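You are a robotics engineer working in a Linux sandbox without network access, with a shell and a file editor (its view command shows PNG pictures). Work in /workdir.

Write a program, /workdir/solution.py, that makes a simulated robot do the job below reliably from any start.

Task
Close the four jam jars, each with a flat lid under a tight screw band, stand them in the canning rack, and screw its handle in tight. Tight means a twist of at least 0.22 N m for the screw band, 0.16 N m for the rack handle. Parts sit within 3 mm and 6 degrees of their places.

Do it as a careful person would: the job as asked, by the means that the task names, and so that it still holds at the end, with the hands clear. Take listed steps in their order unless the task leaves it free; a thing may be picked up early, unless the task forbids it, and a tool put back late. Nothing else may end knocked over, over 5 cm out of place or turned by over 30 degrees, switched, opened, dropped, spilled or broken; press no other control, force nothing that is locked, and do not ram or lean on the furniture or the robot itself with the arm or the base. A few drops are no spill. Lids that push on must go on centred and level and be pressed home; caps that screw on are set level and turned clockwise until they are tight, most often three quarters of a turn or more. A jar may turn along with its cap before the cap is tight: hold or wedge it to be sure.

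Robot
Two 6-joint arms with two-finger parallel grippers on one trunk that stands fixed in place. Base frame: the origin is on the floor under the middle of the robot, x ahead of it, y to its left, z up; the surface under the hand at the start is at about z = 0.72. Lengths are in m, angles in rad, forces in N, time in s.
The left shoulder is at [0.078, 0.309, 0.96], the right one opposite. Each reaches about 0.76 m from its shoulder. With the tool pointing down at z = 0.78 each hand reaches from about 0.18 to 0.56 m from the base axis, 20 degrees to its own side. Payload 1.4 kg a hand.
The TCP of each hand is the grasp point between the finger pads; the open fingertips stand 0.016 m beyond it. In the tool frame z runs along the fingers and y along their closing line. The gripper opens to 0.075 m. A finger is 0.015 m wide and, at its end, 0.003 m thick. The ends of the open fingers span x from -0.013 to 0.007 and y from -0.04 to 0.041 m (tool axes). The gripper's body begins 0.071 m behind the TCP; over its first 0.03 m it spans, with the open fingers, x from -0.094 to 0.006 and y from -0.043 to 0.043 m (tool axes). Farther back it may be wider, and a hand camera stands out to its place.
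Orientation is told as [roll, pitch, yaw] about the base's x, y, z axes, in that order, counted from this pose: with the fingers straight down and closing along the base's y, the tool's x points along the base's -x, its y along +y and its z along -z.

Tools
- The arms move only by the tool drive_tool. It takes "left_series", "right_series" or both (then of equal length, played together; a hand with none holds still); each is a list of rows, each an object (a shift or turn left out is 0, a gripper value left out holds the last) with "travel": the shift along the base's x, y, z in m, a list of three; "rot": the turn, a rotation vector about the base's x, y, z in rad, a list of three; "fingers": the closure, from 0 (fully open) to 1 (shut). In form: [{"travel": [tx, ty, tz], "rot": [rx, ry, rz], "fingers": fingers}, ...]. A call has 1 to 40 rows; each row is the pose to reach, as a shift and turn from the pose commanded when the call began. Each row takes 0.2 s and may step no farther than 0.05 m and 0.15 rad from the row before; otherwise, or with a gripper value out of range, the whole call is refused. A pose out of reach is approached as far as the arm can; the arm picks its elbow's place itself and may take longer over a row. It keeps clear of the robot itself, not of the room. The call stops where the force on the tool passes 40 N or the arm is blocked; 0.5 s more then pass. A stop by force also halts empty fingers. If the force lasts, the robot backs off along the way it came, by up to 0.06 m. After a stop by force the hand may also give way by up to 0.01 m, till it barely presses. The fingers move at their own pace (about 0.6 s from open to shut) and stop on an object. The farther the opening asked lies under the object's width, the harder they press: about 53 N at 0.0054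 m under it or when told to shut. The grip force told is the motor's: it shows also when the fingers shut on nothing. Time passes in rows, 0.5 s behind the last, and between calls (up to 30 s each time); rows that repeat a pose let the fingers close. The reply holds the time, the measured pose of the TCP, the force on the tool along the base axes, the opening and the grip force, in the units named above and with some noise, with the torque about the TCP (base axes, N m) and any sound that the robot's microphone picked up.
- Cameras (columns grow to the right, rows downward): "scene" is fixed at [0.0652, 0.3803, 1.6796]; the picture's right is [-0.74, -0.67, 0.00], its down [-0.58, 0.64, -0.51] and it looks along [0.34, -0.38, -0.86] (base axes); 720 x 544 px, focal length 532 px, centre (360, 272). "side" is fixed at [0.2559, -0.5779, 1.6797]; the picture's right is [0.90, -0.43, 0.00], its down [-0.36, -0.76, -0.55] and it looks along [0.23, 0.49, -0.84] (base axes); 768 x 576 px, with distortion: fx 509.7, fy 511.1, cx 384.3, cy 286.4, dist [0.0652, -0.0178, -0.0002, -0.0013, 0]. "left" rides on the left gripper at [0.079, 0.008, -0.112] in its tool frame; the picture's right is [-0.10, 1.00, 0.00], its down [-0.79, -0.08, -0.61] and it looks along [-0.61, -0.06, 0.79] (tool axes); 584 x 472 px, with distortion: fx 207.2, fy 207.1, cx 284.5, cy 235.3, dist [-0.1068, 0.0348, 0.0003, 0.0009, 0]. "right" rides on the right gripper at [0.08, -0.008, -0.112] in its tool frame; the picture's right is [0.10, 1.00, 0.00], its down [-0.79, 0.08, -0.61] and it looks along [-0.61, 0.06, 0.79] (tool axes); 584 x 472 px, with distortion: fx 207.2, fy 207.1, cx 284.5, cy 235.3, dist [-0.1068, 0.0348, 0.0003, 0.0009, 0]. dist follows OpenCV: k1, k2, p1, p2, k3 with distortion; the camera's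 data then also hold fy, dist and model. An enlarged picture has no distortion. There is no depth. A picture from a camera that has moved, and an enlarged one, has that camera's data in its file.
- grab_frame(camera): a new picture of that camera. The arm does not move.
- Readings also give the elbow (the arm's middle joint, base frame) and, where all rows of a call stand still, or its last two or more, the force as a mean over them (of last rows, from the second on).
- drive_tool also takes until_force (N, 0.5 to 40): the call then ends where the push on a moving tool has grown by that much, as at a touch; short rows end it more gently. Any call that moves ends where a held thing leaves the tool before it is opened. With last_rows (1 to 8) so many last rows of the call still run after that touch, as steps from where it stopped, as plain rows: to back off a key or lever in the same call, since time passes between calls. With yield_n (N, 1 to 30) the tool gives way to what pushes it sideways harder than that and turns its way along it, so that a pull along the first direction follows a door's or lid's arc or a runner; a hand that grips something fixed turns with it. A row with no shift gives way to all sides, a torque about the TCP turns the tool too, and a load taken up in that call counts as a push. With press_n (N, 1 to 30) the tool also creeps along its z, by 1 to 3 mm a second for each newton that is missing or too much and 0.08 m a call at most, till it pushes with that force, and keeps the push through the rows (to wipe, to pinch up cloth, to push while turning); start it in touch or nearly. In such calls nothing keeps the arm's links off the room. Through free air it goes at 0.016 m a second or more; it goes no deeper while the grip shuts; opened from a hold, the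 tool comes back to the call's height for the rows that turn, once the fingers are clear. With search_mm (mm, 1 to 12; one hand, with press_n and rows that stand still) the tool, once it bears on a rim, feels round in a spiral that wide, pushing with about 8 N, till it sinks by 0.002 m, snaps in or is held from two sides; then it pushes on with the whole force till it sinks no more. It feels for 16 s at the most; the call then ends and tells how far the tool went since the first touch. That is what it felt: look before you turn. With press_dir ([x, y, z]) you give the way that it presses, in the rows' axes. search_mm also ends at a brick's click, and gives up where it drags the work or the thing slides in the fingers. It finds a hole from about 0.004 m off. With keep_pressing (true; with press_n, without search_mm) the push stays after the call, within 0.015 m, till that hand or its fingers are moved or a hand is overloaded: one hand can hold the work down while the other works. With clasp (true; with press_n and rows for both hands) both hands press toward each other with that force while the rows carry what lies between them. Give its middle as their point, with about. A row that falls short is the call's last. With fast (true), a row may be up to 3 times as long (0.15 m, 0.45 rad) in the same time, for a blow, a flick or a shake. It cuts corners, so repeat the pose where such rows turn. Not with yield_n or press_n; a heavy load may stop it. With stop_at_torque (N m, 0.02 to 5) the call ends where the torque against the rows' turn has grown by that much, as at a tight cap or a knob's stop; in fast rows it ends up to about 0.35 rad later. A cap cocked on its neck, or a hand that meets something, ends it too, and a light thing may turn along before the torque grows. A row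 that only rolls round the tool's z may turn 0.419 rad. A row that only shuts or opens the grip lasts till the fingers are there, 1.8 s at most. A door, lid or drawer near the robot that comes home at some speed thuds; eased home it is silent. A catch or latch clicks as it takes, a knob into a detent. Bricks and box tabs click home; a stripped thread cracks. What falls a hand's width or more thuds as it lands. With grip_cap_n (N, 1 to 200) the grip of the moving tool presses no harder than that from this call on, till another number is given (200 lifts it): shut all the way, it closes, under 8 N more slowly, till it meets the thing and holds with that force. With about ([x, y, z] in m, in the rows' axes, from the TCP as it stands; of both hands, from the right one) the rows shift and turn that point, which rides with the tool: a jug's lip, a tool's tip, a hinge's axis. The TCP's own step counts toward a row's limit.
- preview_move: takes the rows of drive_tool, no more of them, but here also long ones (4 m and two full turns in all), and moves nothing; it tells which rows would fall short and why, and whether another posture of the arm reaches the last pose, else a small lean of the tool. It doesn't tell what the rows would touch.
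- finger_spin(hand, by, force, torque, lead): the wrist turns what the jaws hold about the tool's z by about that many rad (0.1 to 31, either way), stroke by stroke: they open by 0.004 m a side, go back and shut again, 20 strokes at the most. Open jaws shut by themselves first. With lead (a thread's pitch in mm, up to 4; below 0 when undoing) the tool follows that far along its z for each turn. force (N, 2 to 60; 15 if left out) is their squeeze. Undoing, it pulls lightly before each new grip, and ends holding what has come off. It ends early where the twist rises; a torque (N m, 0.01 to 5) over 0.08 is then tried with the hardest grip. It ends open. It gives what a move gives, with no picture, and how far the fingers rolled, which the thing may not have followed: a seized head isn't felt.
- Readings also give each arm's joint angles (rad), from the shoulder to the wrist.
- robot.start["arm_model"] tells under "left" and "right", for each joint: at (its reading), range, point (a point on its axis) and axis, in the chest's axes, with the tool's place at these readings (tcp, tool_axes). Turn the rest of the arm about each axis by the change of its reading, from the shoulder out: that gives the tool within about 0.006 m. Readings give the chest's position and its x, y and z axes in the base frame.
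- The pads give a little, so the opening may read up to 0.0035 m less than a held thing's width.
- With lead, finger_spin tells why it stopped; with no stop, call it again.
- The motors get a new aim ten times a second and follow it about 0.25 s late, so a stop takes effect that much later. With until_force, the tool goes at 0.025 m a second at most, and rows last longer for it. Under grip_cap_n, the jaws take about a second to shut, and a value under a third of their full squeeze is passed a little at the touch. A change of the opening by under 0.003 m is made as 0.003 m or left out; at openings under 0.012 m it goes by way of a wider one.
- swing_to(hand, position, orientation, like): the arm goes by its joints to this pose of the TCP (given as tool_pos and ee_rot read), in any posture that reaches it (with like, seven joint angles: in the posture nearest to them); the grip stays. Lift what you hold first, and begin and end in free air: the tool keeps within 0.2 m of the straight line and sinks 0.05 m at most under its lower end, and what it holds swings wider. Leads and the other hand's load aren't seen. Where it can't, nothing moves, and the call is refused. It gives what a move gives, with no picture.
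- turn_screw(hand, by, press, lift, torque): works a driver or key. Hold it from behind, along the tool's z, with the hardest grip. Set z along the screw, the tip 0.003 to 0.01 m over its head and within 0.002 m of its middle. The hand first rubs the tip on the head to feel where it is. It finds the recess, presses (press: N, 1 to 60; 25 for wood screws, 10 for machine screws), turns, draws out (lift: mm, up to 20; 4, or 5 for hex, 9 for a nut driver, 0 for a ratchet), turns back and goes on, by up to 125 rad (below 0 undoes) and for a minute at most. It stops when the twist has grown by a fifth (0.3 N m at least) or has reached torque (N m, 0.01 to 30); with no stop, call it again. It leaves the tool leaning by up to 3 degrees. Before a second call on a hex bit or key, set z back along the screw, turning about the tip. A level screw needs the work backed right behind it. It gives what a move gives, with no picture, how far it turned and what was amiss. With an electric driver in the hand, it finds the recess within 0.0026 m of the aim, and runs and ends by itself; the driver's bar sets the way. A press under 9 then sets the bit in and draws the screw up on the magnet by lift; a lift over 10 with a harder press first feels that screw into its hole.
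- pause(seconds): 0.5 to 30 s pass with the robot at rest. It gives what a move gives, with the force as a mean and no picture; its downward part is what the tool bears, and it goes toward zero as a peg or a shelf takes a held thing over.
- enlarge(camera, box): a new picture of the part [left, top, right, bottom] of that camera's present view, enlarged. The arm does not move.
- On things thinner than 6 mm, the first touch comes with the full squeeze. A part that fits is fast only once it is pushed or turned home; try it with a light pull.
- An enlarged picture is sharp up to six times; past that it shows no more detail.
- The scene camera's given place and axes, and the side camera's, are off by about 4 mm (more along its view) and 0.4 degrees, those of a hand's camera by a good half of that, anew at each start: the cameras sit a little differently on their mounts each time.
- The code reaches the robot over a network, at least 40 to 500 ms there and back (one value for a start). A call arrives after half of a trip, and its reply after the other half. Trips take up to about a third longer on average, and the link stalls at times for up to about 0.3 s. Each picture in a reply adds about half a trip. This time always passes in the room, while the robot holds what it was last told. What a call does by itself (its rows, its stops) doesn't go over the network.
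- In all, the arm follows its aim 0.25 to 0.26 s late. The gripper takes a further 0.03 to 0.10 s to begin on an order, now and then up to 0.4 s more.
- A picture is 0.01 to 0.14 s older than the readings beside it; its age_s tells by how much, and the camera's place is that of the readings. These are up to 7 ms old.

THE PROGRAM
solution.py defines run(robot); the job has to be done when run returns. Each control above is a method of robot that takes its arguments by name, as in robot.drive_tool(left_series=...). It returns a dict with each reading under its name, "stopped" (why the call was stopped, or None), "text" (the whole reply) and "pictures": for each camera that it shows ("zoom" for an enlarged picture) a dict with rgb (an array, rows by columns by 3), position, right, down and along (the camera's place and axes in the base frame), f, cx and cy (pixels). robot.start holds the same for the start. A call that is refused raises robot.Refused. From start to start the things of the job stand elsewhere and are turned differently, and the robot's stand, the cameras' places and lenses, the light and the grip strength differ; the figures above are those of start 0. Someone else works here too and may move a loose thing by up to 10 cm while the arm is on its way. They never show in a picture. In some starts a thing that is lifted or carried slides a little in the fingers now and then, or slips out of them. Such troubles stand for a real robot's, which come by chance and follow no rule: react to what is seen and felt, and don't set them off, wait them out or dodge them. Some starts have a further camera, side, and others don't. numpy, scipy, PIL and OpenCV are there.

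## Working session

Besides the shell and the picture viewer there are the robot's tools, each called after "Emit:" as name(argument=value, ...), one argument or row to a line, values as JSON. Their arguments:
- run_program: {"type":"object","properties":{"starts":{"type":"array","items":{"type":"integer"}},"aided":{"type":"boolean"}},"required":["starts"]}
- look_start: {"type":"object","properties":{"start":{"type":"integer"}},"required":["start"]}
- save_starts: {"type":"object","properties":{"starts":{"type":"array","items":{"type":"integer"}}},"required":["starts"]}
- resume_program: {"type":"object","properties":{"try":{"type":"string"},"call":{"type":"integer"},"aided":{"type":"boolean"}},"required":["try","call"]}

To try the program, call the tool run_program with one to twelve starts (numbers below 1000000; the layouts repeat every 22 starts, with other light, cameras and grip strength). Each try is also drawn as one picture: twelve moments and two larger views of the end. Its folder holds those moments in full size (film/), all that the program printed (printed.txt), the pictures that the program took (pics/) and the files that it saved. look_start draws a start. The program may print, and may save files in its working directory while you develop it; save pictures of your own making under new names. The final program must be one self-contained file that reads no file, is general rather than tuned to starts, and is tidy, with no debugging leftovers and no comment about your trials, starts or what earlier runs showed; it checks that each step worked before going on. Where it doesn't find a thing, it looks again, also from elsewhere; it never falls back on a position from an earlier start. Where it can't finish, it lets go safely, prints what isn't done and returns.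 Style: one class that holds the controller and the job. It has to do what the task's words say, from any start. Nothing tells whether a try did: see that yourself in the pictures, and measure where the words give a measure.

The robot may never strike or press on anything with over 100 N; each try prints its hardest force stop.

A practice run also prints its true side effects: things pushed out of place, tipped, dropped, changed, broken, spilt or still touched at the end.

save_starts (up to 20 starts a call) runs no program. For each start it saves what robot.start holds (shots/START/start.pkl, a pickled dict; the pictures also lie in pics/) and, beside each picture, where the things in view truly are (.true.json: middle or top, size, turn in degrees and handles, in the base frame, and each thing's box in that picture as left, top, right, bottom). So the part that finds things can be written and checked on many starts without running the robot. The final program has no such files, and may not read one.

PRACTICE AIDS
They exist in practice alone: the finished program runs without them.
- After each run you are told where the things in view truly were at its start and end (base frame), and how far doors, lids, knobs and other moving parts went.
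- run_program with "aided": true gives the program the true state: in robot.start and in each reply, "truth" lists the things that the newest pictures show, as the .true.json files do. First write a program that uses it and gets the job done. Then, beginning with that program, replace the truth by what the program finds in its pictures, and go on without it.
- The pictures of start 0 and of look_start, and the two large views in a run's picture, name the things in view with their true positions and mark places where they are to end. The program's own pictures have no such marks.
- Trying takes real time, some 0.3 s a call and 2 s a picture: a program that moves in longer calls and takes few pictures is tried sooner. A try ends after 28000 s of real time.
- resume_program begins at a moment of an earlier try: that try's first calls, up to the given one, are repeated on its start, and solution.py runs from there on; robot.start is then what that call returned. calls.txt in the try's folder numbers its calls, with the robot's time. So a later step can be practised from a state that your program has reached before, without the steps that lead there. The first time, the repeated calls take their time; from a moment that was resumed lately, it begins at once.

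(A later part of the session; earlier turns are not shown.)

```bash
cd /workdir; cat src/d_arm.py src/e_world.py src/e2_find.py
```

```text
# ---------------------------------------------------------------- the arms

OPEN = 0.075
DOWN = np.diag([-1.0, 1.0, -1.0])
UPPER_ARM, FOREARM, FOREARM_BEND, WRIST = 0.264, 0.25224, 0.2402, 0.074
WRIST_TO_TCP = np.array([0.044, 0.0, 0.1662])
JOINT_RANGE = np.array([[-1.4, 1.4], [-1.536, 2.059], [0.4, 3.054], [-1.536, 1.536], [0.035, 3.107],
                        [-2.059, 2.059]])
JOINT_DRAG = np.radians([0.15, 0.8, 0.3, 0.45, 0.4, 0.2])
JOINT_STIFFNESS = np.array([80.0, 80.0, 80.0, 10.0, 10.0, 10.0])
CREEPING = np.array([0, 0, 0, 1, 1, 1])
JOINT_PLAY = np.radians([0.14, 0.05, 0.01, 0.01, 0.07, 0.05])
# the robot's own beam, trunk and arm posts: how far they reach to the front, the sides and the top
ROBOT_BODY = ((0.178, 0.5, 0.86), (0.165, 0.13, 2.0), (0.125, 0.37, 1.1))


def closure(gap):
    return float(np.clip(1 - gap / OPEN, 0, 1))


def hand_turn(bearing, tilt, spin=0.0):
    """The hand's axes when it points down, spun about itself and then tilted toward a bearing."""
    return euler("ZYZ", bearing, -tilt, spin) @ DOWN


def hand_balls(gap):
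    """Balls (x, y, z, radius) that fill the fingers, the palm, the wrist and the camera."""
    rungs = ((14.5, -3.5, 3), (8, -11, 4), (0, -19, 5.5), (-10, -28, 7), (-20, -37, 10), (-33, -60, 16),
             (-46, -84, 22))
    balls = [(x, side * (500 * gap + thick / 2), z, thick / 2) for z, back, thick in rungs
             for x in np.linspace(back, 6 - thick / 2, 3) for side in (-1, 1)]
    balls += [(x, y, -63, 12) for x in (-83, -44, -5) for y in (-45, -15, 15, 45)]
    balls += [(-44, 0, -100, 30), (-44, 0, -135, 30), (-44, 0, -166, 40), (45, 0, -115, 12), (88, 0, -119, 20)]
    return np.array(balls) / 1000


def hand_hulls(gap):
    """The corners of the two fingers and of the palm."""
    finger = np.array([(x, y, z) for z, back, thick in ((17, -6, 4), (-20, -44, 11), (-46, -96, 24))
                       for x in (back, 7.5) for y in (-0.7, thick)]) / 1000 + [0, gap / 2, 0]
    palm = np.array([(x, y, z) for x in (-0.096, 0.007) for y in (-0.066, 0.066) for z in (-0.05, -0.075)])
    return finger, finger * [1, -1, 1], palm


class Arm:
    """One arm's kinematics, and how its true pose differs from what its motors tell.

    The errors are the joints' zero points, the shoulder's place and lean, the camera's place
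    and lean on the hand, and the links' sag; they are estimated from sightings of the rack.
    """

    USUAL = np.r_[np.zeros(9), np.radians([0, -1, 0]), np.zeros(6), np.radians([0.4, 0.5, -0.2, 0.2, 0.5, 0.45])]
    DOUBT = np.r_[np.radians([1.5, 1, 1, 3, 2.5, 3]), 0.015, 0.012, 0.004, np.radians([0.25, 0.3, 0.1]),
                  0.003, 0.002, 0.003, np.radians([0.2] * 3), np.radians([0.1, 0.4, 0.4, 0.1, 0.15, 0.1])]

    extent = 0.2

    def __init__(self, name, side):
        self.name, self.side = name, side
        self.shoulder = np.array([0.06, 0.3 * side, 0.96])
        self.usual, self.doubt, self.errors = self.USUAL.copy(), self.DOUBT.copy(), self.USUAL.copy()
        self.sightings = []
        self.joints, self.play, self.gap = None, np.zeros(6), OPEN
        self.command, self.bend, self.unsure = None, np.zeros(6), np.full(6, 0.5)
        self.held, self.pinch, self.grip = None, None, None

    def forward(self, q):
        """The pose that the readings tell at joint angles q."""
        swing, shoulder, elbow, wrist, tip, roll = np.moveaxis(q, -1, 0)
        forearm, lean = shoulder + elbow - FOREARM_BEND, np.pi - shoulder - elbow - wrist
        out = 0.02 + UPPER_ARM * np.sin(shoulder) + FOREARM * np.sin(forearm) + WRIST * np.sin(lean)
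        up = UPPER_ARM * np.cos(shoulder) + FOREARM * np.cos(forearm) - WRIST * np.cos(lean)
        R = euler("ZYX", -self.side * swing, -lean, self.side * (tip - np.pi / 2))
        R = R @ rot(self.side * roll[..., None] * UP) @ DOWN
        wrist_place = out[..., None] * heading(-self.side * swing) + up[..., None] * UP
        return frame(self.shoulder + wrist_place + R @ WRIST_TO_TCP, R)

    def backward(self, T):
        """The joint angles at which the readings tell pose T; the elbow is straight if it is too far."""
        x, z = T[..., :3, 0], T[..., :3, 2]
        wrist_place = T[..., :3, 3] - T[..., :3, :3] @ WRIST_TO_TCP - self.shoulder
        bearing = np.arctan2(wrist_place[..., 1], wrist_place[..., 0])
        outward, across = heading(bearing), heading(bearing + np.pi / 2)
        aside = np.sum(z * across, -1)
        link = unit(z - aside[..., None] * across)
        joint = wrist_place - WRIST * link
        out, up = np.sum(joint * outward, -1) - 0.02, joint[..., 2]
        bend = np.arccos(np.clip((out ** 2 + up ** 2 - UPPER_ARM ** 2 - FOREARM ** 2)
                                 / (2 * UPPER_ARM * FOREARM), -1, 1))
        shoulder = np.arctan2(out, up) - np.arctan2(FOREARM * np.sin(bend), UPPER_ARM + FOREARM * np.cos(bend))
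        lean = np.arctan2(np.sum(link * outward, -1), -link[..., 2])
        pivot = np.cross(link, across)
        roll = np.arctan2(np.sum(x * np.cross(z, pivot), -1), -np.sum(x * pivot, -1))
        elbow = bend + FOREARM_BEND
        return np.stack([-self.side * bearing, shoulder, elbow, np.pi - lean - shoulder - elbow,
                         np.pi / 2 + self.side * np.arcsin(np.clip(aside, -1, 1)), self.side * roll], -1)

    def joint_errors(self, q, errors):
        _, shoulder, elbow, wrist, tip, _ = np.moveaxis(q, -1, 0)
        forearm, lean = np.sin(shoulder + elbow - FOREARM_BEND), np.sin(shoulder + elbow + wrist)
        k, zero = errors[18:], 0 * lean
        return errors[:6] + np.stack([zero, k[0] * np.sin(shoulder) + k[1] * forearm,
                                      k[2] * forearm + k[3] * lean, k[4] * lean, k[5] * np.cos(tip), zero], -1)

    def base(self, errors):
        R = rot(errors[9:12])
        return frame(errors[6:9] + self.shoulder - R @ self.shoulder, R)

    def pose_at(self, q, errors=None):
        """The hand's true pose at joint readings q."""
        errors = self.errors if errors is None else errors
        return self.base(errors) @ self.forward(q + self.joint_errors(q, errors))

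    def joints_for(self, T):
        """The joint readings at which the hand truly has pose T."""
        q = self.backward(inverse(self.base(self.errors)) @ T)
        return q - self.joint_errors(q - self.errors[:6], self.errors)

    def mount(self, errors=None):
        errors = self.errors if errors is None else errors
        return frame(errors[12:15], rot(errors[15:18]))

    @staticmethod
    def room(q):
        """How far joint angles stay from the nearest end of their ranges."""
        return np.minimum(q - JOINT_RANGE[:, 0], JOINT_RANGE[:, 1] - q).min(-1)

    def body_room(self, q):
        """How far the hand stays from the robot's own body at these joint angles."""
        poses, balls = self.forward(q), hand_balls(OPEN)
        x, y, z = (poses[..., k, 3:] + poses[..., k, :3] @ balls[:, :3].T for k in range(3))
        outside = np.min([np.max([x - front, np.abs(y) - side, z - top], 0) for front, side, top in ROBOT_BODY], 0)
        return (outside - balls[:, 3]).min(-1)

    @property
    def pose(self):
        return self.pose_at(self.joints + self.play)

    @property
    def place(self):
        return self.pose[:3, 3]

    def distance(self, points):
        """How far points lie outside the hand."""
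        balls = hand_balls(self.gap)
        local = carry(inverse(self.pose), points)
        squares = np.sum(local ** 2, -1)[..., None] - 2 * local @ balls[:, :3].T + np.sum(balls[:, :3] ** 2, 1)
        return (np.sqrt(np.abs(squares)) - balls[:, 3]).min(-1)

    def bearing(self, place):
        return float(np.arctan2(place[1] - self.shoulder[1], place[0] - self.shoulder[0]))

    def read(self, reply):
        turn = euler("xyz", *reply[self.name + "_ee_rot"])
        joints = self.backward(frame(reply[self.name + "_tool_pos"], turn @ DOWN))
        if self.joints is not None:
            self.play = np.clip(self.play - (joints - self.joints), -JOINT_PLAY, JOINT_PLAY)
        self.joints, self.gap = joints, reply[self.name + "_finger_gap"]
        self.force = np.array(reply[self.name + "_ft_force"])
        self.torque = np.array(reply[self.name + "_ft_torque"])

    def leads(self, path):
        """How far the command has to be ahead along a path of joint angles to make up for friction."""
        lead, leads = np.clip(self.command - self.joints - self.bend, -2 * JOINT_DRAG, 2 * JOINT_DRAG), []
        for step in np.diff(path, axis=0, prepend=[self.joints]):
            way = np.sign(step)
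            lead = lead + way * np.clip(JOINT_DRAG - way * lead, 0, 8 * np.abs(step))
            leads.append(lead)
        return np.array(leads)

    def bends(self, q, push, twist):
        """How far the command has to be ahead of the soft joints to push down and to twist what is held."""
        if not push and not twist:
            return np.zeros_like(q)
        poses = self.pose_at(q[..., None, :] + 1e-4 * np.eye(7, 6))
        heights = poses[..., 2, :] @ [0, 0, 0.01, 1]
        work = push * (heights[..., 6:] - heights[..., :6])
        if twist:
            turns = rotvec(poses[..., 6:, :3, :3].swapaxes(-1, -2) @ poses[..., :6, :3, :3])
            work = work - twist * turns @ self.grip[:3, 2]
        return work / 1e-4 / JOINT_STIFFNESS

    def trim(self, sliding, lead):
        """Corrects the tracked command after a free move: on average the joints rest a lead behind it."""
        self.command = self.command + sliding * self.unsure * (self.joints + lead - self.command)
        self.unsure = np.where(sliding, np.maximum(self.unsure / (1 + self.unsure), 0.08), self.unsure)

    def calibrate(self):
        """Fits the errors to the sightings; gives how far each of them is then still off."""
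        joints, seen, truly = (np.array(a) for a in zip(*self.sightings))

        def misses(errors):
            found = self.pose_at(joints, errors) @ self.mount(errors) @ seen
            turn = rotvec(found[:, :3, :3] @ truly[:, :3, :3].transpose(0, 2, 1))
            return np.hstack([(found[:, :3, 3] - truly[:, :3, 3]) / 0.0006, turn / np.radians(0.1)])

        best = least_squares(lambda x: np.r_[misses(self.usual + x * self.doubt).ravel(), x],
                             (self.errors - self.usual) / self.doubt)
        self.errors = self.usual + best.x * self.doubt
        return np.abs(misses(self.errors)).max(1)


# ---------------------------------------------------------------- the things

BODIES = {
    "jar": [(0.028, -0.033, 0.018), (0.0255, 0.018, 0.033)],
    "lid": [(0.025, -0.002, 0.002)],
    "band": [(0.0285, -0.007, 0.007)],
    "handle": [(0.008, -0.051, -0.033), (0.005, -0.033, 0.025), (0.016, 0.025, 0.051)],
    "rack": [(0.098, -0.004, 0.0), (0.01, 0.0, 0.022)],
}
RINGS = 0.044 * np.array([(1, 1, 0), (-1, 1, 0), (-1, -1, 0), (1, -1, 0)])
BOARD_HALF = np.array([0.14, 0.135, 0.008])


class Thing:
    """A part of the job: its kind and pose, and for a jar how far its closing has got."""

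    def __init__(self, kind, pose):
        self.kind, self.pose = kind, pose
        self.stage = OPEN_JAR

    @property
    def place(self):
        return self.pose[:3, 3]

    @property
    def axis(self):
        return self.pose[:3, 2]

    @property
    def upright(self):
        return self.axis[2] > 0.98

    @property
    def extent(self):
        return {"board": 0.2, "rack": 0.1}.get(self.kind, 0.055)

    @property
    def pinch(self):
        return PINCH["closed jar" if self.stage >= BANDED and self.upright else self.kind]

    @property
    def foot(self):
        """The middle of its lower end, in its own frame."""
        return BODIES[self.kind][0][1] * UP

    @property
    def shape(self):
        return SHAPES[self.kind]

    def cylinders(self):
        """(middle, radius, half height) of the cylinders that it fills, in its own frame."""
        solids = [((low + high) / 2 * UP, r, (high - low) / 2) for r, low, high in BODIES[self.kind]]
        if self.kind == "rack":
            solids += [(ring + 0.0155 * UP, 0.034, 0.0155) for ring in RINGS]
        if self.stage > OPEN_JAR:
            solids.append((0.029 * UP, 0.0285 if self.stage > LIDDED else 0.025, 0.007))
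        return solids

    def corners(self, margin=0.0):
        """Points on the rims of its cylinders, in its own frame."""
        ring = heading(np.arange(12) * np.pi / 6)
        return np.vstack([middle + (r + margin) * ring + end * (half + margin) * UP
                          for middle, r, half in self.cylinders() for end in (-1, 1)])

    def distance(self, points):
        """How far points lie outside it."""
        local = (points - self.place) @ self.pose[:3, :3]
        if self.kind == "board":
            return box_distance(np.abs(local) - BOARD_HALF)
        return np.min([box_distance(np.stack([np.linalg.norm((local - middle)[..., :2], axis=-1) - r,
                                              np.abs(local[..., 2] - middle[2]) - half], -1))
                       for middle, r, half in self.cylinders()], 0)


OPEN_JAR, LIDDED, BANDED, CLOSED, RACKED = range(5)


def box_distance(beyond):
    return np.linalg.norm(np.maximum(beyond, 0), axis=-1) + np.minimum(beyond.max(-1), 0)


def clearance(poses, balls, things, floor=TABLE_Z):
    """How far balls that ride on each pose stay from the table and from the things."""
    points = poses[:, None, :3, 3] + balls[:, :3] @ poses[:, :3, :3].transpose(0, 2, 1)
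    least = (points[..., 2] - floor - balls[:, 3]).min(1)
    for thing in things:
        near = np.sum((points - thing.place) ** 2, -1) < (thing.extent + balls[:, 3] + 0.03) ** 2
        if near.any():
            free = np.full(near.shape, np.inf)
            free[near] = thing.distance(points[near])
            least = np.minimum(least, (free - balls[:, 3]).min(1))
    return least


# where on its axis a thing is pinched, how far beyond the TCP that is, its width, the opening, the squeeze,
# and how far the hand may be tilted from its axis
Pinch = namedtuple("Pinch", "height depth width gap force tilt")
PINCH = {"jar": Pinch(0.005, 0.005, 0.055, OPEN, 45, 2.4), "closed jar": Pinch(0.03, 0.009, 0.0555, OPEN, 200, 0.9),
         "lid": Pinch(0.0, 0.0095, 0.049, 0.068, 15, 0.8), "band": Pinch(0.0, 0.012, 0.0555, OPEN, 30, 0.8),
         "handle": Pinch(0.037, 0.005, 0.031, 0.056, 200, 2.4)}
# how a thing can rest on the table: the height of its middle and its tilt
RESTING = {"jar": [(0.033, 0.0), (0.028, np.pi / 2)], "lid": [(0.002, 0.0)], "band": [(0.007, 0.0)],
           "handle": [(0.0135, 1.47)]}
STEP = np.radians(7.5)
AROUND, TILTS = STEP * np.arange(48), STEP * np.arange(-18, 19)


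def grips(pinch):
    """The hand's poses in a thing's frame: by tilt from its axis, and by the angle round it."""
    turns = hand_turn(AROUND, TILTS[np.abs(TILTS) <= pinch.tilt, None])
    return frame(pinch.height * UP - turns @ [-0.001, 0, pinch.depth], turns)


def centred(grip):
    """A thing's pose in the hand once the fingers have closed on it."""
    axis = grip[:3, 2]
    return frame(grip[:3, 3] * [1, 0, 1], align(axis, unit(axis * [1, 0, 1])) @ grip[:3, :3])


def spun(pose, angles):
    """A pose, turned about its own axis."""
    return pose @ frame(np.zeros(3), rot(np.asarray(angles)[..., None] * UP))


def way_out(poses):
    """The direction in which open fingers leave a thing: upward, but across their closing line."""
    closing = poses[..., :3, 1]
    return unit(UP - closing[..., 2:] * closing)


BAND_TURN, BAND_TWIST = np.radians(540), 0.6


# ---------------------------------------------------------------- finding things

AREA = np.array([[0.2, -0.74], [0.86, 0.6]])
CELL = 0.002
# kind: the plane to look in, the cue and radius of its blob, the least contrast that counts as found
BLOBS = {"jar": (0.762, JAM, 0.026, 0.45), "lid": (0.742, BRASS, 0.022, 0.6),
         "band": (0.744, STEEL, 0.024, 0.55), "handle": (0.748, KNOB, 0.016, 0.45)}
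# kind: ways to rest, as (lowest middle, highest middle, least tilt, most tilt)
RESTS = {"jar": [(0.753, 0.769, 0, 0.05), (0.747, 0.765, 1.5, 1.65), (0.747, 0.77, 0.2, 1.9)],
         "lid": [(0.722, 0.749, 0, 0.05), (0.725, 0.749, 0, 0.6)],
         "band": [(0.727, 0.744, 0, 0.05), (0.73, 0.748, 0.1, 0.6)],
         "handle": [(0.73, 0.752, 1.2, 1.85), (0.73, 0.752, 1.35, 1.55)]}


def leads(kind, view):
    """Places in the plane of its kind where the view shows a blob like it, with their strengths."""
    height, colour, radius, _ = BLOBS[kind]
    x, y = np.meshgrid(*(np.arange(a, b, CELL) for a, b in AREA.T), indexing="ij")
    places = np.stack([x, y, height + 0 * x], -1)
    pixels = view.project(places)[0]
    level = (view.read(view.features, pixels) @ colour).astype(np.float32)
    if kind in ("jar", "lid"):
        level = np.clip(level, 0, 2)
    spread = np.hypot(*np.mgrid[-24:25, -24:25]) * CELL
    inner = np.exp(-((spread - radius) / 0.005) ** 2) if kind == "band" else 1.0 * (spread < 0.8 * radius)
    outer = (spread > 1.4 * radius) & (spread < 1.4 * radius + 0.012) | (kind == "band") & (spread < 0.014)
    strength = cv2.filter2D(level, -1, (inner / inner.sum() - outer / outer.sum()).astype(np.float32))
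    strength *= cv2.erode(view.shows(pixels).astype(np.uint8), np.ones((9, 9)))
    peaks = (strength > 0.25) & (strength >= cv2.dilate(strength, np.ones((21, 21))))
    return list(zip(strength[peaks], places[peaks]))


def resting_poses(kind, place, eye, reach, count=500):
    """Poses at rest in which the blob of this kind would be seen near a place."""
    random = np.random.default_rng(0)
    low, high, least, most = np.repeat(RESTS[kind], count, 0).T
    tilts = random.uniform(least, most)[:, None] * heading(random.uniform(0, 2 * np.pi, len(low)))
    turns = rot(tilts)
    blob = turns[:, :, 2] * (0.038 if kind == "handle" else 0.0)
    sight = (place - eye) / (place - eye)[2]
    places = place + sight * (random.uniform(low, high) + blob[:, 2] - place[2])[:, None] - blob
    return places + random.uniform(-reach, reach, places.shape) * [1, 1, 0], turns


def best_views(views, place, count=3):
    """The views that show a place largest, each from another standpoint."""
    chosen = []
    for view in sorted(views, key=lambda view: dist(view.eye, place) / view.f):
        round_it = place + 0.02 * heading(np.arange(4) * np.pi / 2)
        if view.shows(view.project(round_it)[0]).all() and all(dist(view.eye, other.eye) > 0.02 for other in chosen):
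            chosen.append(view)
    return chosen[:count]


def find(kind, views, most=8):
    """The poses and contrasts of what looks like this kind, the plainest first."""
    found, tried = [], []
    blobs = [(strength, place, view) for view in views for strength, place in leads(kind, view)]
    for _, place, view in sorted(blobs, key=lambda blob: -blob[0]):
        showing = best_views(views, place)
        if not showing or any(dist(place, other) < 0.02 for other in tried):
            continue
        tried.append(place)
        poses = resting_poses(kind, place, view.eye, 0.012)
        pose, score = search(SHAPES[kind], *poses, showing, [0.01, 0.01, 0.004, 0.2, 0.2, 0.2], 0.004, 6)
        found.append((pose, score))
        if len(tried) >= most:
            break
    found.sort(key=lambda item: -item[1])
    return [(pose, score) for i, (pose, score) in enumerate(found)
            if all(dist(pose[:3, 3], other[:3, 3]) > 0.04 for other, _ in found[:i])]


def board_outline():
    outs = heading(np.arange(4) * np.pi / 2)
    middles, along = outs * BOARD_HALF + BOARD_HALF[2] * UP, np.cross(UP, outs) * (BOARD_HALF - 0.015)
    return Pattern(middles - along, middles + along, outs, cue(grey=1.8, light=0.8), count=12)


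def find_board(views, side):
    outline = board_outline()
    guess = frame([0.55, 0.3 * side, BOARD_Z - BOARD_HALF[2]], np.eye(3))
    poses = scatter(guess, [0.13, 0.25, 0, 0, 0, 0.7], 5000)
    return search(outline, *poses, views, [0.03, 0.03, 1e-4, 1e-4, 1e-4, 0.2], 0.012, 6)
```

```bash
cd /workdir; cat src/f_ctl.py src/g_cal.py src/h_plan.py
```

```text
# ---------------------------------------------------------------- the controller and the job

class Trouble(Exception):
    """A step did not work."""


class Canner:
    """Drives the robot and does the job."""

    def __init__(self, robot):
        self.robot = robot
        self.arms = [Arm("left", 1), Arm("right", -1)]
        self.cameras = robot.start["pictures"]
        self.fixed = {name: np.eye(4) for name in ("scene", "side") if name in self.cameras}
        self.things, self.rack = [], None
        for arm in self.arms:
            arm.read(robot.start)
            arm.command = arm.joints
            arm.eye = inverse(arm.forward(arm.joints)) @ camera_pose(self.cameras[arm.name])

    # ---- moving

    def call(self, control, **arguments):
        reply = getattr(self.robot, control)(**arguments)
        for arm in self.arms:
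            arm.read(reply)
        return reply

    def drive(self, arm, path, pace=1.0, gap=None, push=0.0, twist=0.0, **options):
        """Takes the arm through these joint angles while it pushes and twists; tells why if it was stopped."""
        path = np.array([arm.joints, *path])
        path = np.vstack([np.linspace(a, b, 9)[1:] for a, b in zip(path, path[1:])])
        before, leads, bends = arm.joints, arm.leads(path), arm.bends(path, push, twist)
        aims = self.steps(arm, np.vstack([arm.command, path + leads + bends]), pace)
        aims = np.vstack([aims, aims[-1], aims[-1] - CREEPING * leads[-1]])
        stopped = None
        while len(aims) > 1 and not stopped:
            poses = arm.forward(aims[:41])
            turns = rotvec(poses[1:, :3, :3] @ poses[0, :3, :3].T)
            count = int(np.cumprod(np.linalg.norm(turns, axis=1) < 2.8).sum())
            rows = [{"travel": (pose - poses[0])[:3, 3].tolist(), "rot": turn.tolist()}
                    for pose, turn in zip(poses[1:count + 1], turns)]
            if gap is not None:
                rows[0]["fingers"] = closure(gap)
            reply = self.call("drive_tool", **{arm.name + "_series": rows}, **options)
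            stopped = reply["stopped"] or ("out of reach" in reply["text"] and "the hand fell short of its pose")
            aims = aims[count:]
        if stopped:
            arm.command, arm.bend, arm.unsure = arm.joints, np.zeros(6), np.full(6, 0.2)
            return stopped
        arm.command, arm.bend = aims[-1], bends[-1]
        if not arm.bend.any():
            lead = (1 - CREEPING) * np.sign(leads[-1]) * JOINT_DRAG
            arm.trim(np.abs(arm.joints - before) > 3 * JOINT_DRAG, lead)
        return None

    @staticmethod
    def steps(arm, path, pace):
        """Joint angles along a path, evenly spread so that each step is one row."""
        poses = arm.forward(path)
        shift = np.linalg.norm(np.diff(poses[:, :3, 3], axis=0), axis=1) / 0.04
        turn = np.linalg.norm(rotvec(poses[1:, :3, :3] @ poses[:-1, :3, :3].transpose(0, 2, 1)), axis=1) / 0.12
        swing = np.abs(np.diff(path, axis=0)).max(1) / 0.15
        gone = np.r_[0, np.cumsum(np.max([shift, turn, swing], 0) / pace + 1e-9)]
        easing = np.array([left for left in (0.6, 0.3, 0.1, 0.0) if left < 0.7 * gone[-1]])
        marks = np.r_[np.linspace(0, gone[-1] - easing[0], int(np.ceil(gone[-1])) + 1), gone[-1] - easing[1:]]
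        return np.column_stack([np.interp(marks, gone, joint) for joint in path.T])

    @staticmethod
    def line(arm, start, end):
        """Joint angles that take the hand straight from one pose to another."""
        turn = rotvec(end[:3, :3] @ start[:3, :3].T)
        count = 1 + int(max(dist(start[:3, 3], end[:3, 3]) / 0.01, dist(turn) / 0.1))
        share = np.linspace(0, 1, count + 1)[1:, None]
        return arm.joints_for(frame(start[:3, 3] + share * (end - start)[:3, 3], rot(share * turn) @ start[:3, :3]))

    def move(self, arm, path, pace=1.0, **options):
        stopped = self.drive(arm, path, pace, **options)
        if stopped:
            raise Trouble(stopped)

    def glide(self, arm, pose, pace=0.4, **options):
        self.move(arm, self.line(arm, arm.pose, pose), pace, **options)

    def settle(self, arm, pose, point, within):
        """Brings a point of the hand to where it would be at the pose, within so much along x, y and z."""
        goal = carry(pose, point)
        for _ in range(8):
            miss = (goal - carry(arm.pose, point)) / within
            if dist(miss) < 1:
                return
            places = arm.pose_at(arm.joints + 1e-4 * np.eye(7, 6)) @ np.r_[point, 1]
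            slopes = (places[:3, :3] - places[6, :3]) / 1e-4 / within
            for used in ([0], [2], [0, 2], [0, 1, 2]):
                step = np.zeros(6)
                step[used] = np.linalg.solve(slopes[used] @ slopes[used].T + 2e3 * np.eye(len(used)),
                                             slopes[used] @ miss)
                if dist(miss - step[:3] @ slopes) < 0.6:
                    break
            step += np.abs(np.sign(step)) * arm.play + np.sign(step) * JOINT_PLAY
            self.move(arm, [arm.joints + step])

    def fingers(self, arm, gap, force=200):
        self.call("drive_tool", **{arm.name + "_series": [{"fingers": closure(gap)}] * 3}, grip_cap_n=force)

    # ---- looking

    def camera(self, source):
        """The name of a fixed camera or of an arm's, its pose, and the pose that its pictures tell."""
        if isinstance(source, str):
            told = camera_pose(self.cameras[source])
            return source, self.fixed[source] @ told, told
        return source.name, source.pose @ source.mount() @ source.eye, source.forward(source.joints) @ source.eye

    def look(self, source, place, size, bare=False):
        """An enlarged picture that is so high round a place; None if the camera doesn't face it."""
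        name, pose, told = self.camera(source)
        lens, local = self.cameras[name], carry(inverse(pose), place)
        if local[2] < 0.4 * dist(local):
            return None
        flat = local[:2] / local[2]
        k1, k2 = lens.get("dist", (0, 0))[:2]
        pixel = [lens["cx"], lens["cy"]] + lens["f"] * flat * (1 + k1 * flat @ flat + k2 * (flat @ flat) ** 2)
        full = np.array(lens["rgb"].shape[1::-1], float)
        half = full / full[1] * np.clip(lens["f"] * size / 2 / dist(local), 30, full[1] / 2)
        pixel = np.clip(pixel, half, full - half)
        box = [float(v) for v in np.r_[pixel - half, pixel + half]]
        picture = self.robot.enlarge(camera=name, box=box)["pictures"]["zoom"]
        view = View(picture, pose @ inverse(told) @ camera_pose(picture))
        if not isinstance(source, str) and not bare:
            for hull in hand_hulls(source.gap):
                view.cover(carry(source.pose, hull))
        return view

    # ---- calibrating

    def park(self, arm):
        """Takes the hand up and out to its own side."""
        bearing = 1.2 * arm.side
        rest = frame(arm.shoulder + 0.27 * heading(bearing) - 0.01 * UP, hand_turn(bearing, 0.0))
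        if dist(arm.pose[:3, 3], rest[:3, 3]) > 0.03:
            self.travel(arm, rest)

    def sight_rack(self, name):
        """The rack's pose as a fixed camera sees it, or None."""
        middle = frame([0.52, -0.05, RACK_Z], np.eye(3))
        view = self.look(name, middle[:3, 3], 0.7)
        level = np.array([0.02, 0.02, 1e-4, 1e-4, 1e-4, 1e-4])
        pose, _ = search(PLATE, *scatter(middle, [0.22, 0.28, 0, 0, 0, 0], 4000), [view], level, 0.012, 6)
        view = self.look(name, pose[:3, 3], 0.25)
        pose, _ = search(PLATE, *scatter(pose, [0.01, 0.01, 0, 0, 0, 0], 200), [view], level)
        poses = scatter(pose, [0.002, 0.002, 0, 0, 0, np.pi / 4], 3000)
        pose, score = search(HOLES, *poses, [view], [0.01, 0.01, 0.005, 0.006, 0.006, 0.05], 0.002)
        return pose if score > 0.5 else None

    def find_rack(self):
        """Finds the rack with the fixed cameras, and sets these right by it."""
        seen = {name: self.sight_rack(name) for name in self.fixed}
        seen = {name: pose for name, pose in seen.items() if pose is not None}
        if not seen:
            raise Trouble("the rack isn't seen")
        first = next(iter(seen.values()))
        place = np.r_[np.mean([pose[:2, 3] for pose in seen.values()], 0)[:2], RACK_Z]
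        self.rack = Thing("rack", frame(place, align(first[:3, 2], UP) @ first[:3, :3]))
        for name, pose in seen.items():
            quarters = np.round(rotvec(self.rack.pose[:3, :3] @ pose[:3, :3].T)[2] / (np.pi / 2))
            pose = pose @ frame(np.zeros(3), rot(quarters * np.pi / 2 * UP))
            self.fixed[name] = self.rack.pose @ inverse(pose) @ self.fixed[name]

    def stations(self, arm, place, count):
        """Poses high over the work, unlike each other, from which the hand's camera sees a place."""
        low, high = [-0.15, 0.24, 0.89, -0.1, -1.6, -0.9], [0.85, 0.6, 0.98, 0.75, 1.6, 0.9]
        aside, reach, height, tilt, spin, skew = np.random.default_rng(0).uniform(low, high, (20000, 6)).T
        bearing = arm.bearing(place) + arm.side * aside
        places = arm.shoulder * [1, 1, 0] + reach[:, None] * heading(bearing) + height[:, None] * UP
        poses = frame(places, hand_turn(bearing + skew, tilt, spin - skew))
        joints, cameras = arm.joints_for(poses), poses @ arm.eye
        x, y, depth = np.einsum("ni,nij->jn", place - cameras[:, :3, 3], cameras[:, :3, :3])
        away = np.sqrt(x ** 2 + y ** 2 + depth ** 2)
        good = ((arm.room(joints) > 0.2) & (0.3 < places[:, 0]) & (places[:, 0] < 0.56) & (away < 0.38)
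                & (arm.side * places[:, 1] > -0.08) & (np.abs(x) < 0.85 * depth) & (-0.8 * depth < y)
                & (y < np.where(np.abs(x) < 0.6 * depth, -0.2, 0.2) * depth)
                & (cameras[:, 2, 3] - place[2] > 0.6 * away))
        poses, joints = poses[good], joints[good] * [3, 2, 2, 1.5, 1.5, 1]
        chosen = [int(np.argmin(np.linalg.norm(joints - joints.mean(0), axis=1)))]
        while len(chosen) < count:
            chosen.append(int(np.argmax(np.linalg.norm(joints[:, None] - joints[chosen], axis=-1).min(1))))
        return poses[chosen]

    def calibrate(self, arm):
        """Learns where the hand truly is, from the rack and the fingertips as its camera sees them."""
        arm.sightings, fingertips = [], []
        for station in self.stations(arm, self.rack.place, 12):
            self.travel(arm, station)
            here = arm.pose @ arm.mount()
            if len(fingertips) < 3:
                view = self.look(arm, arm.pose[:3, 3], 0.1, bare=True)
                view.pose = inverse(here) @ view.pose
                fingertips.append(view)
            doubt = (0.035, 0.12, 0.12) if len(arm.sightings) < 3 else (0.015, 0.04, 0.04)
            pose, score = fit_rack([self.look(arm, self.rack.place, 0.25)], self.rack.pose, *doubt)
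            if score > 0.55:
                arm.sightings.append((arm.joints + arm.play, inverse(here) @ pose, self.rack.pose))
                misses = arm.calibrate()
                if misses.max() > 4:
                    del arm.sightings[int(np.argmax(misses))]
            if len(arm.sightings) >= 8:
                break
        slack = np.array([0.007, 0.004, 0.007, 0.001, 0.001, 0.001])
        tips, _ = search(finger_outline(arm.gap), *scatter(np.eye(4), slack, 300), fingertips, slack, 0.002)
        arm.usual[12:15], arm.doubt[12:15] = -tips[:3, 3], 0.0007
        self.park(arm)
        return len(arm.sightings) >= 6 and arm.calibrate().max() < 4

    # ---- travelling

    def other(self, arm):
        return self.arms[arm is self.arms[0]]

    def obstacles(self, arm, *left_out):
        """What an arm has to keep clear of."""
        held = [each.held for each in self.arms]
        return [thing for thing in [*self.things, self.other(arm)] if thing not in left_out and thing not in held]

    def bulk(self, arm, gap=None):
        """Balls that fill the hand and outline what it holds."""
        balls = hand_balls(max(arm.gap, gap or 0))
        if not arm.held:
            return balls
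        corners = carry(arm.grip, arm.held.corners())
        return np.vstack([balls, np.c_[corners, np.full(len(corners), 0.001)]])

    def travel(self, arm, goal, gap=None):
        """Takes the hand and what it holds to a pose, over everything that lies between."""
        start, balls, things = arm.pose, self.bulk(arm, gap), self.obstacles(arm)
        for level in np.arange(min(start[2, 3], goal[2, 3]), 1.05, 0.012):
            up, down = (self.climb(arm, pose, level) for pose in (start, goal))
            if up is None or down is None:
                break
            across = np.linspace(up[-1], down[-1], 50)
            if clearance(arm.pose_at(across), balls, things).min() > 0.014 and arm.body_room(across).min() > -0.005:
                return self.move(arm, [*up, *down[::-1]], 0.6 if arm.held else 1.0, gap=gap)
        raise Trouble("there is no free way")

    def climb(self, arm, pose, level):
        """Joint angles from a pose up to a level; the hand draws in where it couldn't reach else."""
        rise = max(level - pose[2, 3], 0)
        for inward in (0.0, 0.3, 0.8):
            top = shifted(pose, rise * (UP - inward * heading(arm.bearing(pose[:3, 3]))))
            path = np.vstack([arm.joints_for(pose), self.line(arm, pose, top)])
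            if arm.room(path[-1]) > 0.02 or not rise:
                return path
        return None
```

```bash
cd /workdir; cat src/i_pick.py src/j_job.py
```

```text
    # ---- planning

    def ease(self, arm, poses, gap, things):
        """How easily the hand takes each pose and leaves it again: 1 is freely, under 0 not at all."""
        flat = poses.reshape(-1, 4, 4)
        ease, balls = np.full(len(flat), 1.1), hand_balls(gap)
        for rise in (0.0, 0.05, 0.02):
            able = np.flatnonzero(ease > 0)
            stops = frame(flat[able, :3, 3] + way_out(flat[able]) * rise, flat[able, :3, :3])
            joints = arm.joints_for(stops)
            room = arm.room(joints)
            ease[able] = np.min([ease[able], (room - 0.06) / 0.4, 1 + 0.1 * room], 0)
            keep = ease[able] > 0
            if not keep.any():
                break
            free = clearance(stops[keep], balls, things) + 0.001
            ease[able[keep]] = np.min([ease[able[keep]], free / 0.01, arm.body_room(joints[keep]) / 0.015], 0)
        return ease.reshape(poses.shape[:-2])

    def comfort(self, arm, thing, pose, *left_out):
        """How well each grip suits a thing at a pose: the easier and the more upright the better."""
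        hands = pose @ grips(thing.pinch)
        ease = self.ease(arm, hands, thing.pinch.gap, self.obstacles(arm, thing, *left_out))
        lean, roll = np.arccos(-hands[..., 2, 2].clip(-1, 1)), np.abs(hands[..., 2, 1])
        return np.where(ease > 0, ease - 0.6 * lean - roll, -np.inf)

    def free_spots(self, thing):
        """Places on the table before the robot, and how far each is from everything else."""
        x, y = np.meshgrid(np.arange(0.29, 0.39, 0.02), np.arange(-0.46, 0.37, 0.02))
        places = np.stack([x, y, TABLE_Z + 0.01 + 0 * x], -1).reshape(-1, 3)
        free = np.min([other.distance(places) + 0.03 * (other.kind in ("board", "rack"))
                       for other in self.things if other is not thing], 0)
        return places * [1, 1, 0], free

    def rests(self, thing):
        """Poses in which a thing can be put down on the way, to be taken anew."""
        places, free = self.free_spots(thing)
        merit = np.minimum(free, 0.12) - 0.3 * np.abs(places[:, 0] - 0.33)
        spots = [places[np.argmax(merit - 0.4 * np.abs(places[:, 1] - y))] for y in (-0.3, -0.15, 0.0, 0.15, 0.3)]
        return [frame(spot + (TABLE_Z + height) * UP, rot(tilt * heading(bearing)))
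                for spot in spots for height, tilt in RESTING[thing.kind]
                for bearing in (AROUND[::6] if tilt else AROUND[:1])]

    def route(self, thing, goal, *left_out, stops=0):
        """How best to take a thing to a goal with so many stops: (merit, arm, pose of the hand, first stop)."""
        best, vias = (-np.inf, None, None, None), self.rests(thing) if stops else []
        ahead = {arm: self.comfort(arm, thing, goal, *left_out).max(1) for arm in self.arms}
        ends = [(goal, ahead, np.inf)]
        resting = [{arm: self.comfort(arm, thing, via).max(1) for arm in self.arms} for via in vias]
        for _ in range(stops):
            ends = [(via, here, max(min(np.minimum(here[arm], there[arm]).max(), onward)
                                    for _, there, onward in ends for arm in self.arms))
                    for via, here in zip(vias, resting)]
        for arm in self.arms:
            taking = self.comfort(arm, thing, thing.pose)
            for end, there, onward in ends:
                legs = np.array(np.broadcast_arrays(taking, there[arm][:, None], min(onward, 1.1)))
                merit = legs.min(0) + 0.2 * legs.sum(0)
                if merit.max() > best[0]:
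                    hand = thing.pose @ grips(thing.pinch)[np.unravel_index(np.argmax(merit), merit.shape)]
                    best = (merit.max(), arm, hand, end)
        return best

    # ---- picking and placing

    def fetch(self, things, goal, *left_out):
        """Picks up the handiest of some things for a goal and gives the arm; None if it was only relayed."""
        for arm in self.arms:
            if arm.held in things:
                return arm
        for stops in range(3):
            plans = [(*self.route(thing, goal, *left_out, stops=stops), thing) for thing in things]
            merit, arm, hand, end, thing = max(plans, key=lambda plan: plan[0])
            if merit > -np.inf:
                self.take(arm, thing, hand)
                return self.put(arm, end) if stops else arm
        raise Trouble(f"no {things[0].kind} is within reach")

    def take(self, arm, thing, hand):
        """Looks at a thing from close by and picks it up."""
        self.park(self.other(arm))
        self.travel(arm, shifted(hand, 0.04 * way_out(hand)), thing.pinch.gap)
        expected, pinch = thing.pose, thing.pinch
        self.sight(thing, arm)
        if dist(thing.place, expected[:3, 3]) > 0.008 or between(thing.axis, expected[:3, 2]) > 0.15:
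            raise Trouble(f"the {thing.kind} isn't where it was")
        self.grasp(arm, thing, thing.pose @ inverse(expected) @ hand, pinch)

    def grasp(self, arm, thing, hand, pinch):
        self.glide(arm, hand, 0.25)
        self.settle(arm, hand, (0, 0, pinch.depth), (0.0015, 0.0015, 0.0015))
        self.fingers(arm, 0, pinch.force)
        if abs(arm.gap - pinch.width) > 0.004:
            raise Trouble(f"the fingers missed the {thing.kind}")
        arm.held, arm.pinch, arm.grip = thing, pinch, centred(inverse(arm.pose) @ thing.pose)

    def bring(self, arm, goal, rise, target=None, stroke=0):
        """Holds what is in the hand so far over a goal, which lies on the target if one is given.

        Of the ways to do so, it takes one that leaves room for a clockwise stroke of so many steps.
        """
        hands = spun(goal, AROUND) @ inverse(arm.grip)
        ease = self.ease(arm, hands, arm.pinch.gap, self.obstacles(arm, target))
        ahead = np.minimum.accumulate([np.roll(ease, k) for k in range(stroke + 1)])
        merit = np.sum((ahead > 0) * (1 + ahead), 0) - np.abs(hands[:, 2, 1]) + 0.6 * -hands[:, 2, 2]
        if ease.max() <= 0:
            raise Trouble(f"no room to put the {arm.held.kind}")
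        goal = spun(goal, AROUND[np.argmax(np.where(ease > 0, merit, -np.inf))])
        self.travel(arm, shifted(goal, (rise + 0.025) * UP) @ inverse(arm.grip))
        self.check_grip(arm)
        if target:
            before = target.pose
            self.sight(target, arm)
            if dist(target.place, before[:3, 3]) > 0.01:
                raise Trouble(f"the {target.kind} isn't where it was")
            goal = target.pose @ inverse(before) @ goal
        self.glide(arm, shifted(goal, rise * UP) @ inverse(arm.grip), 0.2)
        if target:
            self.centre(arm, shifted(goal, rise * UP))
        return goal

    def centre(self, arm, goal):
        self.settle(arm, goal @ inverse(arm.grip), carry(arm.grip, arm.held.foot), (0.0005, 0.0005, 0.0015))

    def put(self, arm, goal):
        """Sets what the hand holds down on the table."""
        goal = self.bring(arm, goal, 0.004)
        self.glide(arm, shifted(goal, -0.001 * UP) @ inverse(arm.grip), 0.1)
        thing = self.release(arm)
        thing.pose = frame(np.r_[thing.place[:2], goal[2, 3]], goal[:3, :3])
        self.sight(thing, arm)

    def relax(self, arm):
        if arm.bend.any():
            self.move(arm, [arm.joints], 0.5)

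    def release(self, arm, gap=None):
        """Opens the fingers and takes the hand up and away; gives what it held."""
        self.relax(arm)
        thing, arm.held = arm.held, None
        thing.pose = arm.pose @ arm.grip
        self.fingers(arm, gap or arm.pinch.gap)
        self.glide(arm, shifted(arm.pose, 0.035 * way_out(arm.pose)))
        return thing

    # ---- screwing

    def strokes(self, arm, thing):
        """The best pose to take an upright thing in for a clockwise stroke, and how long that stroke is."""
        hands = thing.pose @ grips(thing.pinch._replace(tilt=0.8))
        ease = self.ease(arm, hands, thing.pinch.gap, self.obstacles(arm, thing))
        ahead = np.minimum.accumulate([np.roll(ease, k, 1) for k in range(26)])
        steps = np.sum(ahead > 0, 0) - 1
        merit = steps + 0.1 * ahead.clip(0).sum(0) - 15 * np.arccos(-hands[..., 2, 2].clip(-1, 1))
        best = np.unravel_index(np.argmax(np.where(steps > 0, merit, -np.inf)), merit.shape)
        return hands[best], max(steps[best], 0) * STEP

    def regrip(self, arm, thing):
        """Takes an upright thing, turned back as far as the arm allows; gives the stroke that is free."""
        if arm.held:
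            self.release(arm)
        hand, stroke = self.strokes(arm, thing)
        if not stroke:
            raise Trouble(f"no room to turn the {thing.kind}")
        self.take(arm, thing, hand)
        return stroke

    def turn(self, arm, seat, by, push, **options):
        """Turns what the hand holds clockwise about an upright axis; tells if the twist stopped it."""
        self.move(arm, [arm.joints], 0.5, push=push)
        start = arm.pose @ arm.grip
        start = frame(np.r_[seat[:2], start[2, 3]], align(start[:3, 2], UP) @ start[:3, :3])
        path = arm.joints_for(spun(start, np.linspace(0, -by, 2 + int(abs(by) / 0.1))) @ inverse(arm.grip))
        path = path[np.cumprod((arm.room(path) > 0.05) & (arm.body_room(path) > -0.005)) > 0]
        stopped = self.drive(arm, path, 0.8, push=push, **options) if len(path) else None
        if stopped and "torque grew" not in stopped:
            raise Trouble(stopped)
        return bool(stopped)

    def meeting(self, arm):
        """Poses for the hand that holds a jar by its band and for the other one to hold its glass."""
        helper, count = self.other(arm), 40000
        low, high = [0.3, -0.2, 0.81, -0.4, -0.4, 0, 0, 1.4], [0.42, 0.2, 0.95, 0.4, 0.4, 6.3, 6.3, 1.75]
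        *place, pitch, roll, spin, around, tilt = np.random.default_rng(0).uniform(low, high, (count, 8)).T
        jars = frame(np.transpose(place), euler("XYZ", pitch, roll, spin))
        turns = hand_turn(around, np.where(np.arange(count) % 2, tilt, -tilt))
        sides = jars @ frame(-0.008 * UP - turns @ [-0.001, 0, 0.003], turns)
        stops = [(helper, sides), (arm, jars @ inverse(arm.grip)), (arm, spun(jars, -0.5) @ inverse(arm.grip)),
                 (helper, sides @ frame(-0.06 * UP, np.eye(3)))]
        able, ease = np.arange(count), np.ones(count)
        for hand, poses in stops:
            ease[able] = np.minimum(ease[able], (hand.room(hand.joints_for(poses[able])) - 0.1) / 0.25)
            able = able[ease[able] > 0]
        for hand, poses in stops:
            free = clearance(poses[able], self.bulk(hand), self.obstacles(hand, self.other(hand)))
            free = np.minimum(free, hand.body_room(hand.joints_for(poses[able])))
            ease[able] = np.minimum(ease[able], (free - 0.01) / 0.015)
        for _, poses in stops[1:3]:
            free = clearance(arm.pose @ inverse(poses[able]) @ sides[able], hand_balls(OPEN), [arm], floor=-1.0)
            ease[able] = np.minimum(ease[able], (free - 0.008) / 0.012)
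        merit = np.where(ease > 0, ease - 6 * jars[:, 2, 3] - 0.8 * np.hypot(pitch, roll), -np.inf)
        best = int(np.argmax(merit))
        if ease[best] <= 0:
            raise Trouble("no room for both hands")
        return stops[1][1][best], sides[best]

    def strain(self, arm, twist, push=0.0):
        """Twists what the hand holds until it turns no more; gives the twist that the wrist then bears."""
        for _ in range(14):
            before = arm.pose
            self.move(arm, [arm.joints], 0.3, push=push, twist=twist)
            axis = (arm.pose @ arm.grip)[:3, 2]
            if abs(rotvec(arm.pose[:3, :3] @ before[:3, :3].T) @ axis) < 0.005 or arm.room(arm.joints) < 0.15:
                break
        return float(arm.torque @ axis)

    # ---- the job

    def parts(self, kind):
        return [thing for thing in self.things if thing.kind == kind]

    def worker(self, thing):
        """The arm that turns an upright thing best, and its longest stroke."""
        return max(((arm, self.strokes(arm, thing)[1]) for arm in self.arms), key=lambda found: found[1])

    def on_bench(self, jar):
        return jar.upright and jar.place[2] < 0.756 and 0.27 < jar.place[0] < 0.41 and self.worker(jar)[1] > 2.0

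    def bench(self, jar):
        """Stands a jar where it can be worked on from above, clear of the middle."""
        places, free = self.free_spots(jar)
        side = 1 if jar.place[1] > -0.06 else -1
        merit = np.minimum(free, 0.08) - 0.2 * np.abs(places[:, 0] - 0.32) - 0.08 * np.abs(places[:, 1] - 0.33 * side)
        goal = frame(places[np.argmax(merit)] + (TABLE_Z + 0.033) * UP, np.eye(3))
        arm = self.fetch([jar], goal)
        if arm:
            self.put(arm, goal)

    def cover(self, jar):
        """Lays the next part on a jar: first a lid, then a band."""
        kind, seat, rise = ("lid", 0.033, 0.0075) if jar.stage == OPEN_JAR else ("band", 0.036, 0.0065)
        if not self.parts(kind):
            raise Trouble(f"no {kind} is seen")
        goal = shifted(jar.pose, (seat + rise) * UP)
        arm = self.fetch(self.parts(kind), goal, jar)
        if arm:
            self.bring(arm, goal, 0.0, jar)
            self.inspect(jar, self.release(arm, arm.pinch.width + 0.014), arm)

    def screw_on(self, jar):
        """Runs the band down its thread, then tightens it while the other hand holds the glass."""
        arm, turned_by = self.worker(jar)[0], 0.0
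        while turned_by < BAND_TURN:
            stroke = min(self.regrip(arm, jar), BAND_TURN - turned_by + 0.05)
            self.turn(arm, jar.place, stroke, 11)
            turned_by += stroke
        self.relax(arm)
        spot, helper = jar.pose, self.other(arm)
        hand, side = self.meeting(arm)
        self.travel(arm, hand)
        self.check_grip(arm)
        self.travel(helper, side @ frame(-0.06 * UP, np.eye(3)), OPEN)
        side = arm.pose @ inverse(hand) @ side
        self.glide(helper, side, 0.25)
        self.settle(helper, side, (0, 0, 0), (0.002, 0.002, 0.002))
        self.fingers(helper, 0)
        holding = abs(helper.gap - PINCH["jar"].width) < 0.004
        twist = self.strain(arm, BAND_TWIST) if holding else 0.0
        self.relax(arm)
        self.fingers(helper, OPEN)
        self.glide(helper, helper.pose @ frame(-0.06 * UP, np.eye(3)))
        self.park(helper)
        self.put(arm, spot)
        if twist > 0.35:
            jar.stage = CLOSED

    def rack_jar(self, jars):
        """Stands one of the jars in the farthest free ring."""
        seats = [self.rack.pose @ frame(ring + 0.033 * UP, np.eye(3)) for ring in RINGS]
        free = [seat for seat in seats if all(dist(seat[:3, 3], jar.place) > 0.03 for jar in self.parts("jar"))]
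        goal = max(free, key=lambda seat: seat[0, 3])
        arm = self.fetch(jars, goal, self.rack)
        if arm:
            goal = self.bring(arm, goal, 0.034, self.rack)
            self.glide(arm, shifted(goal, -0.001 * UP) @ inverse(arm.grip), 0.12)
            if (arm.pose @ arm.grip)[2, 3] > goal[2, 3] + 0.006:
                raise Trouble("the jar doesn't go into its ring")
            self.sight(self.release(arm), arm)

    def racked(self, jar):
        off = np.linalg.norm(carry(self.rack.pose, RINGS + 0.033 * UP) - jar.place, axis=1).min()
        return jar.upright and off < 0.006

    def next_step(self):
        """Does the next thing that is still to do; tells whether there was one."""
        jars = self.parts("jar")
        open_jars = sorted((jar for jar in jars if jar.stage < CLOSED), key=lambda jar: -jar.stage)
        astray = [jar for jar in open_jars if not self.on_bench(jar)]
        loose = [jar for jar in jars if not self.racked(jar)]
        if astray:
            self.bench(min(astray, key=lambda jar: (not jar.upright, jar.place[0])))
        elif open_jars and open_jars[0].stage < BANDED:
            self.cover(open_jars[0])
        elif open_jars:
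            self.screw_on(open_jars[0])
        elif loose:
            self.rack_jar(loose)
        else:
            return False
        return True
```

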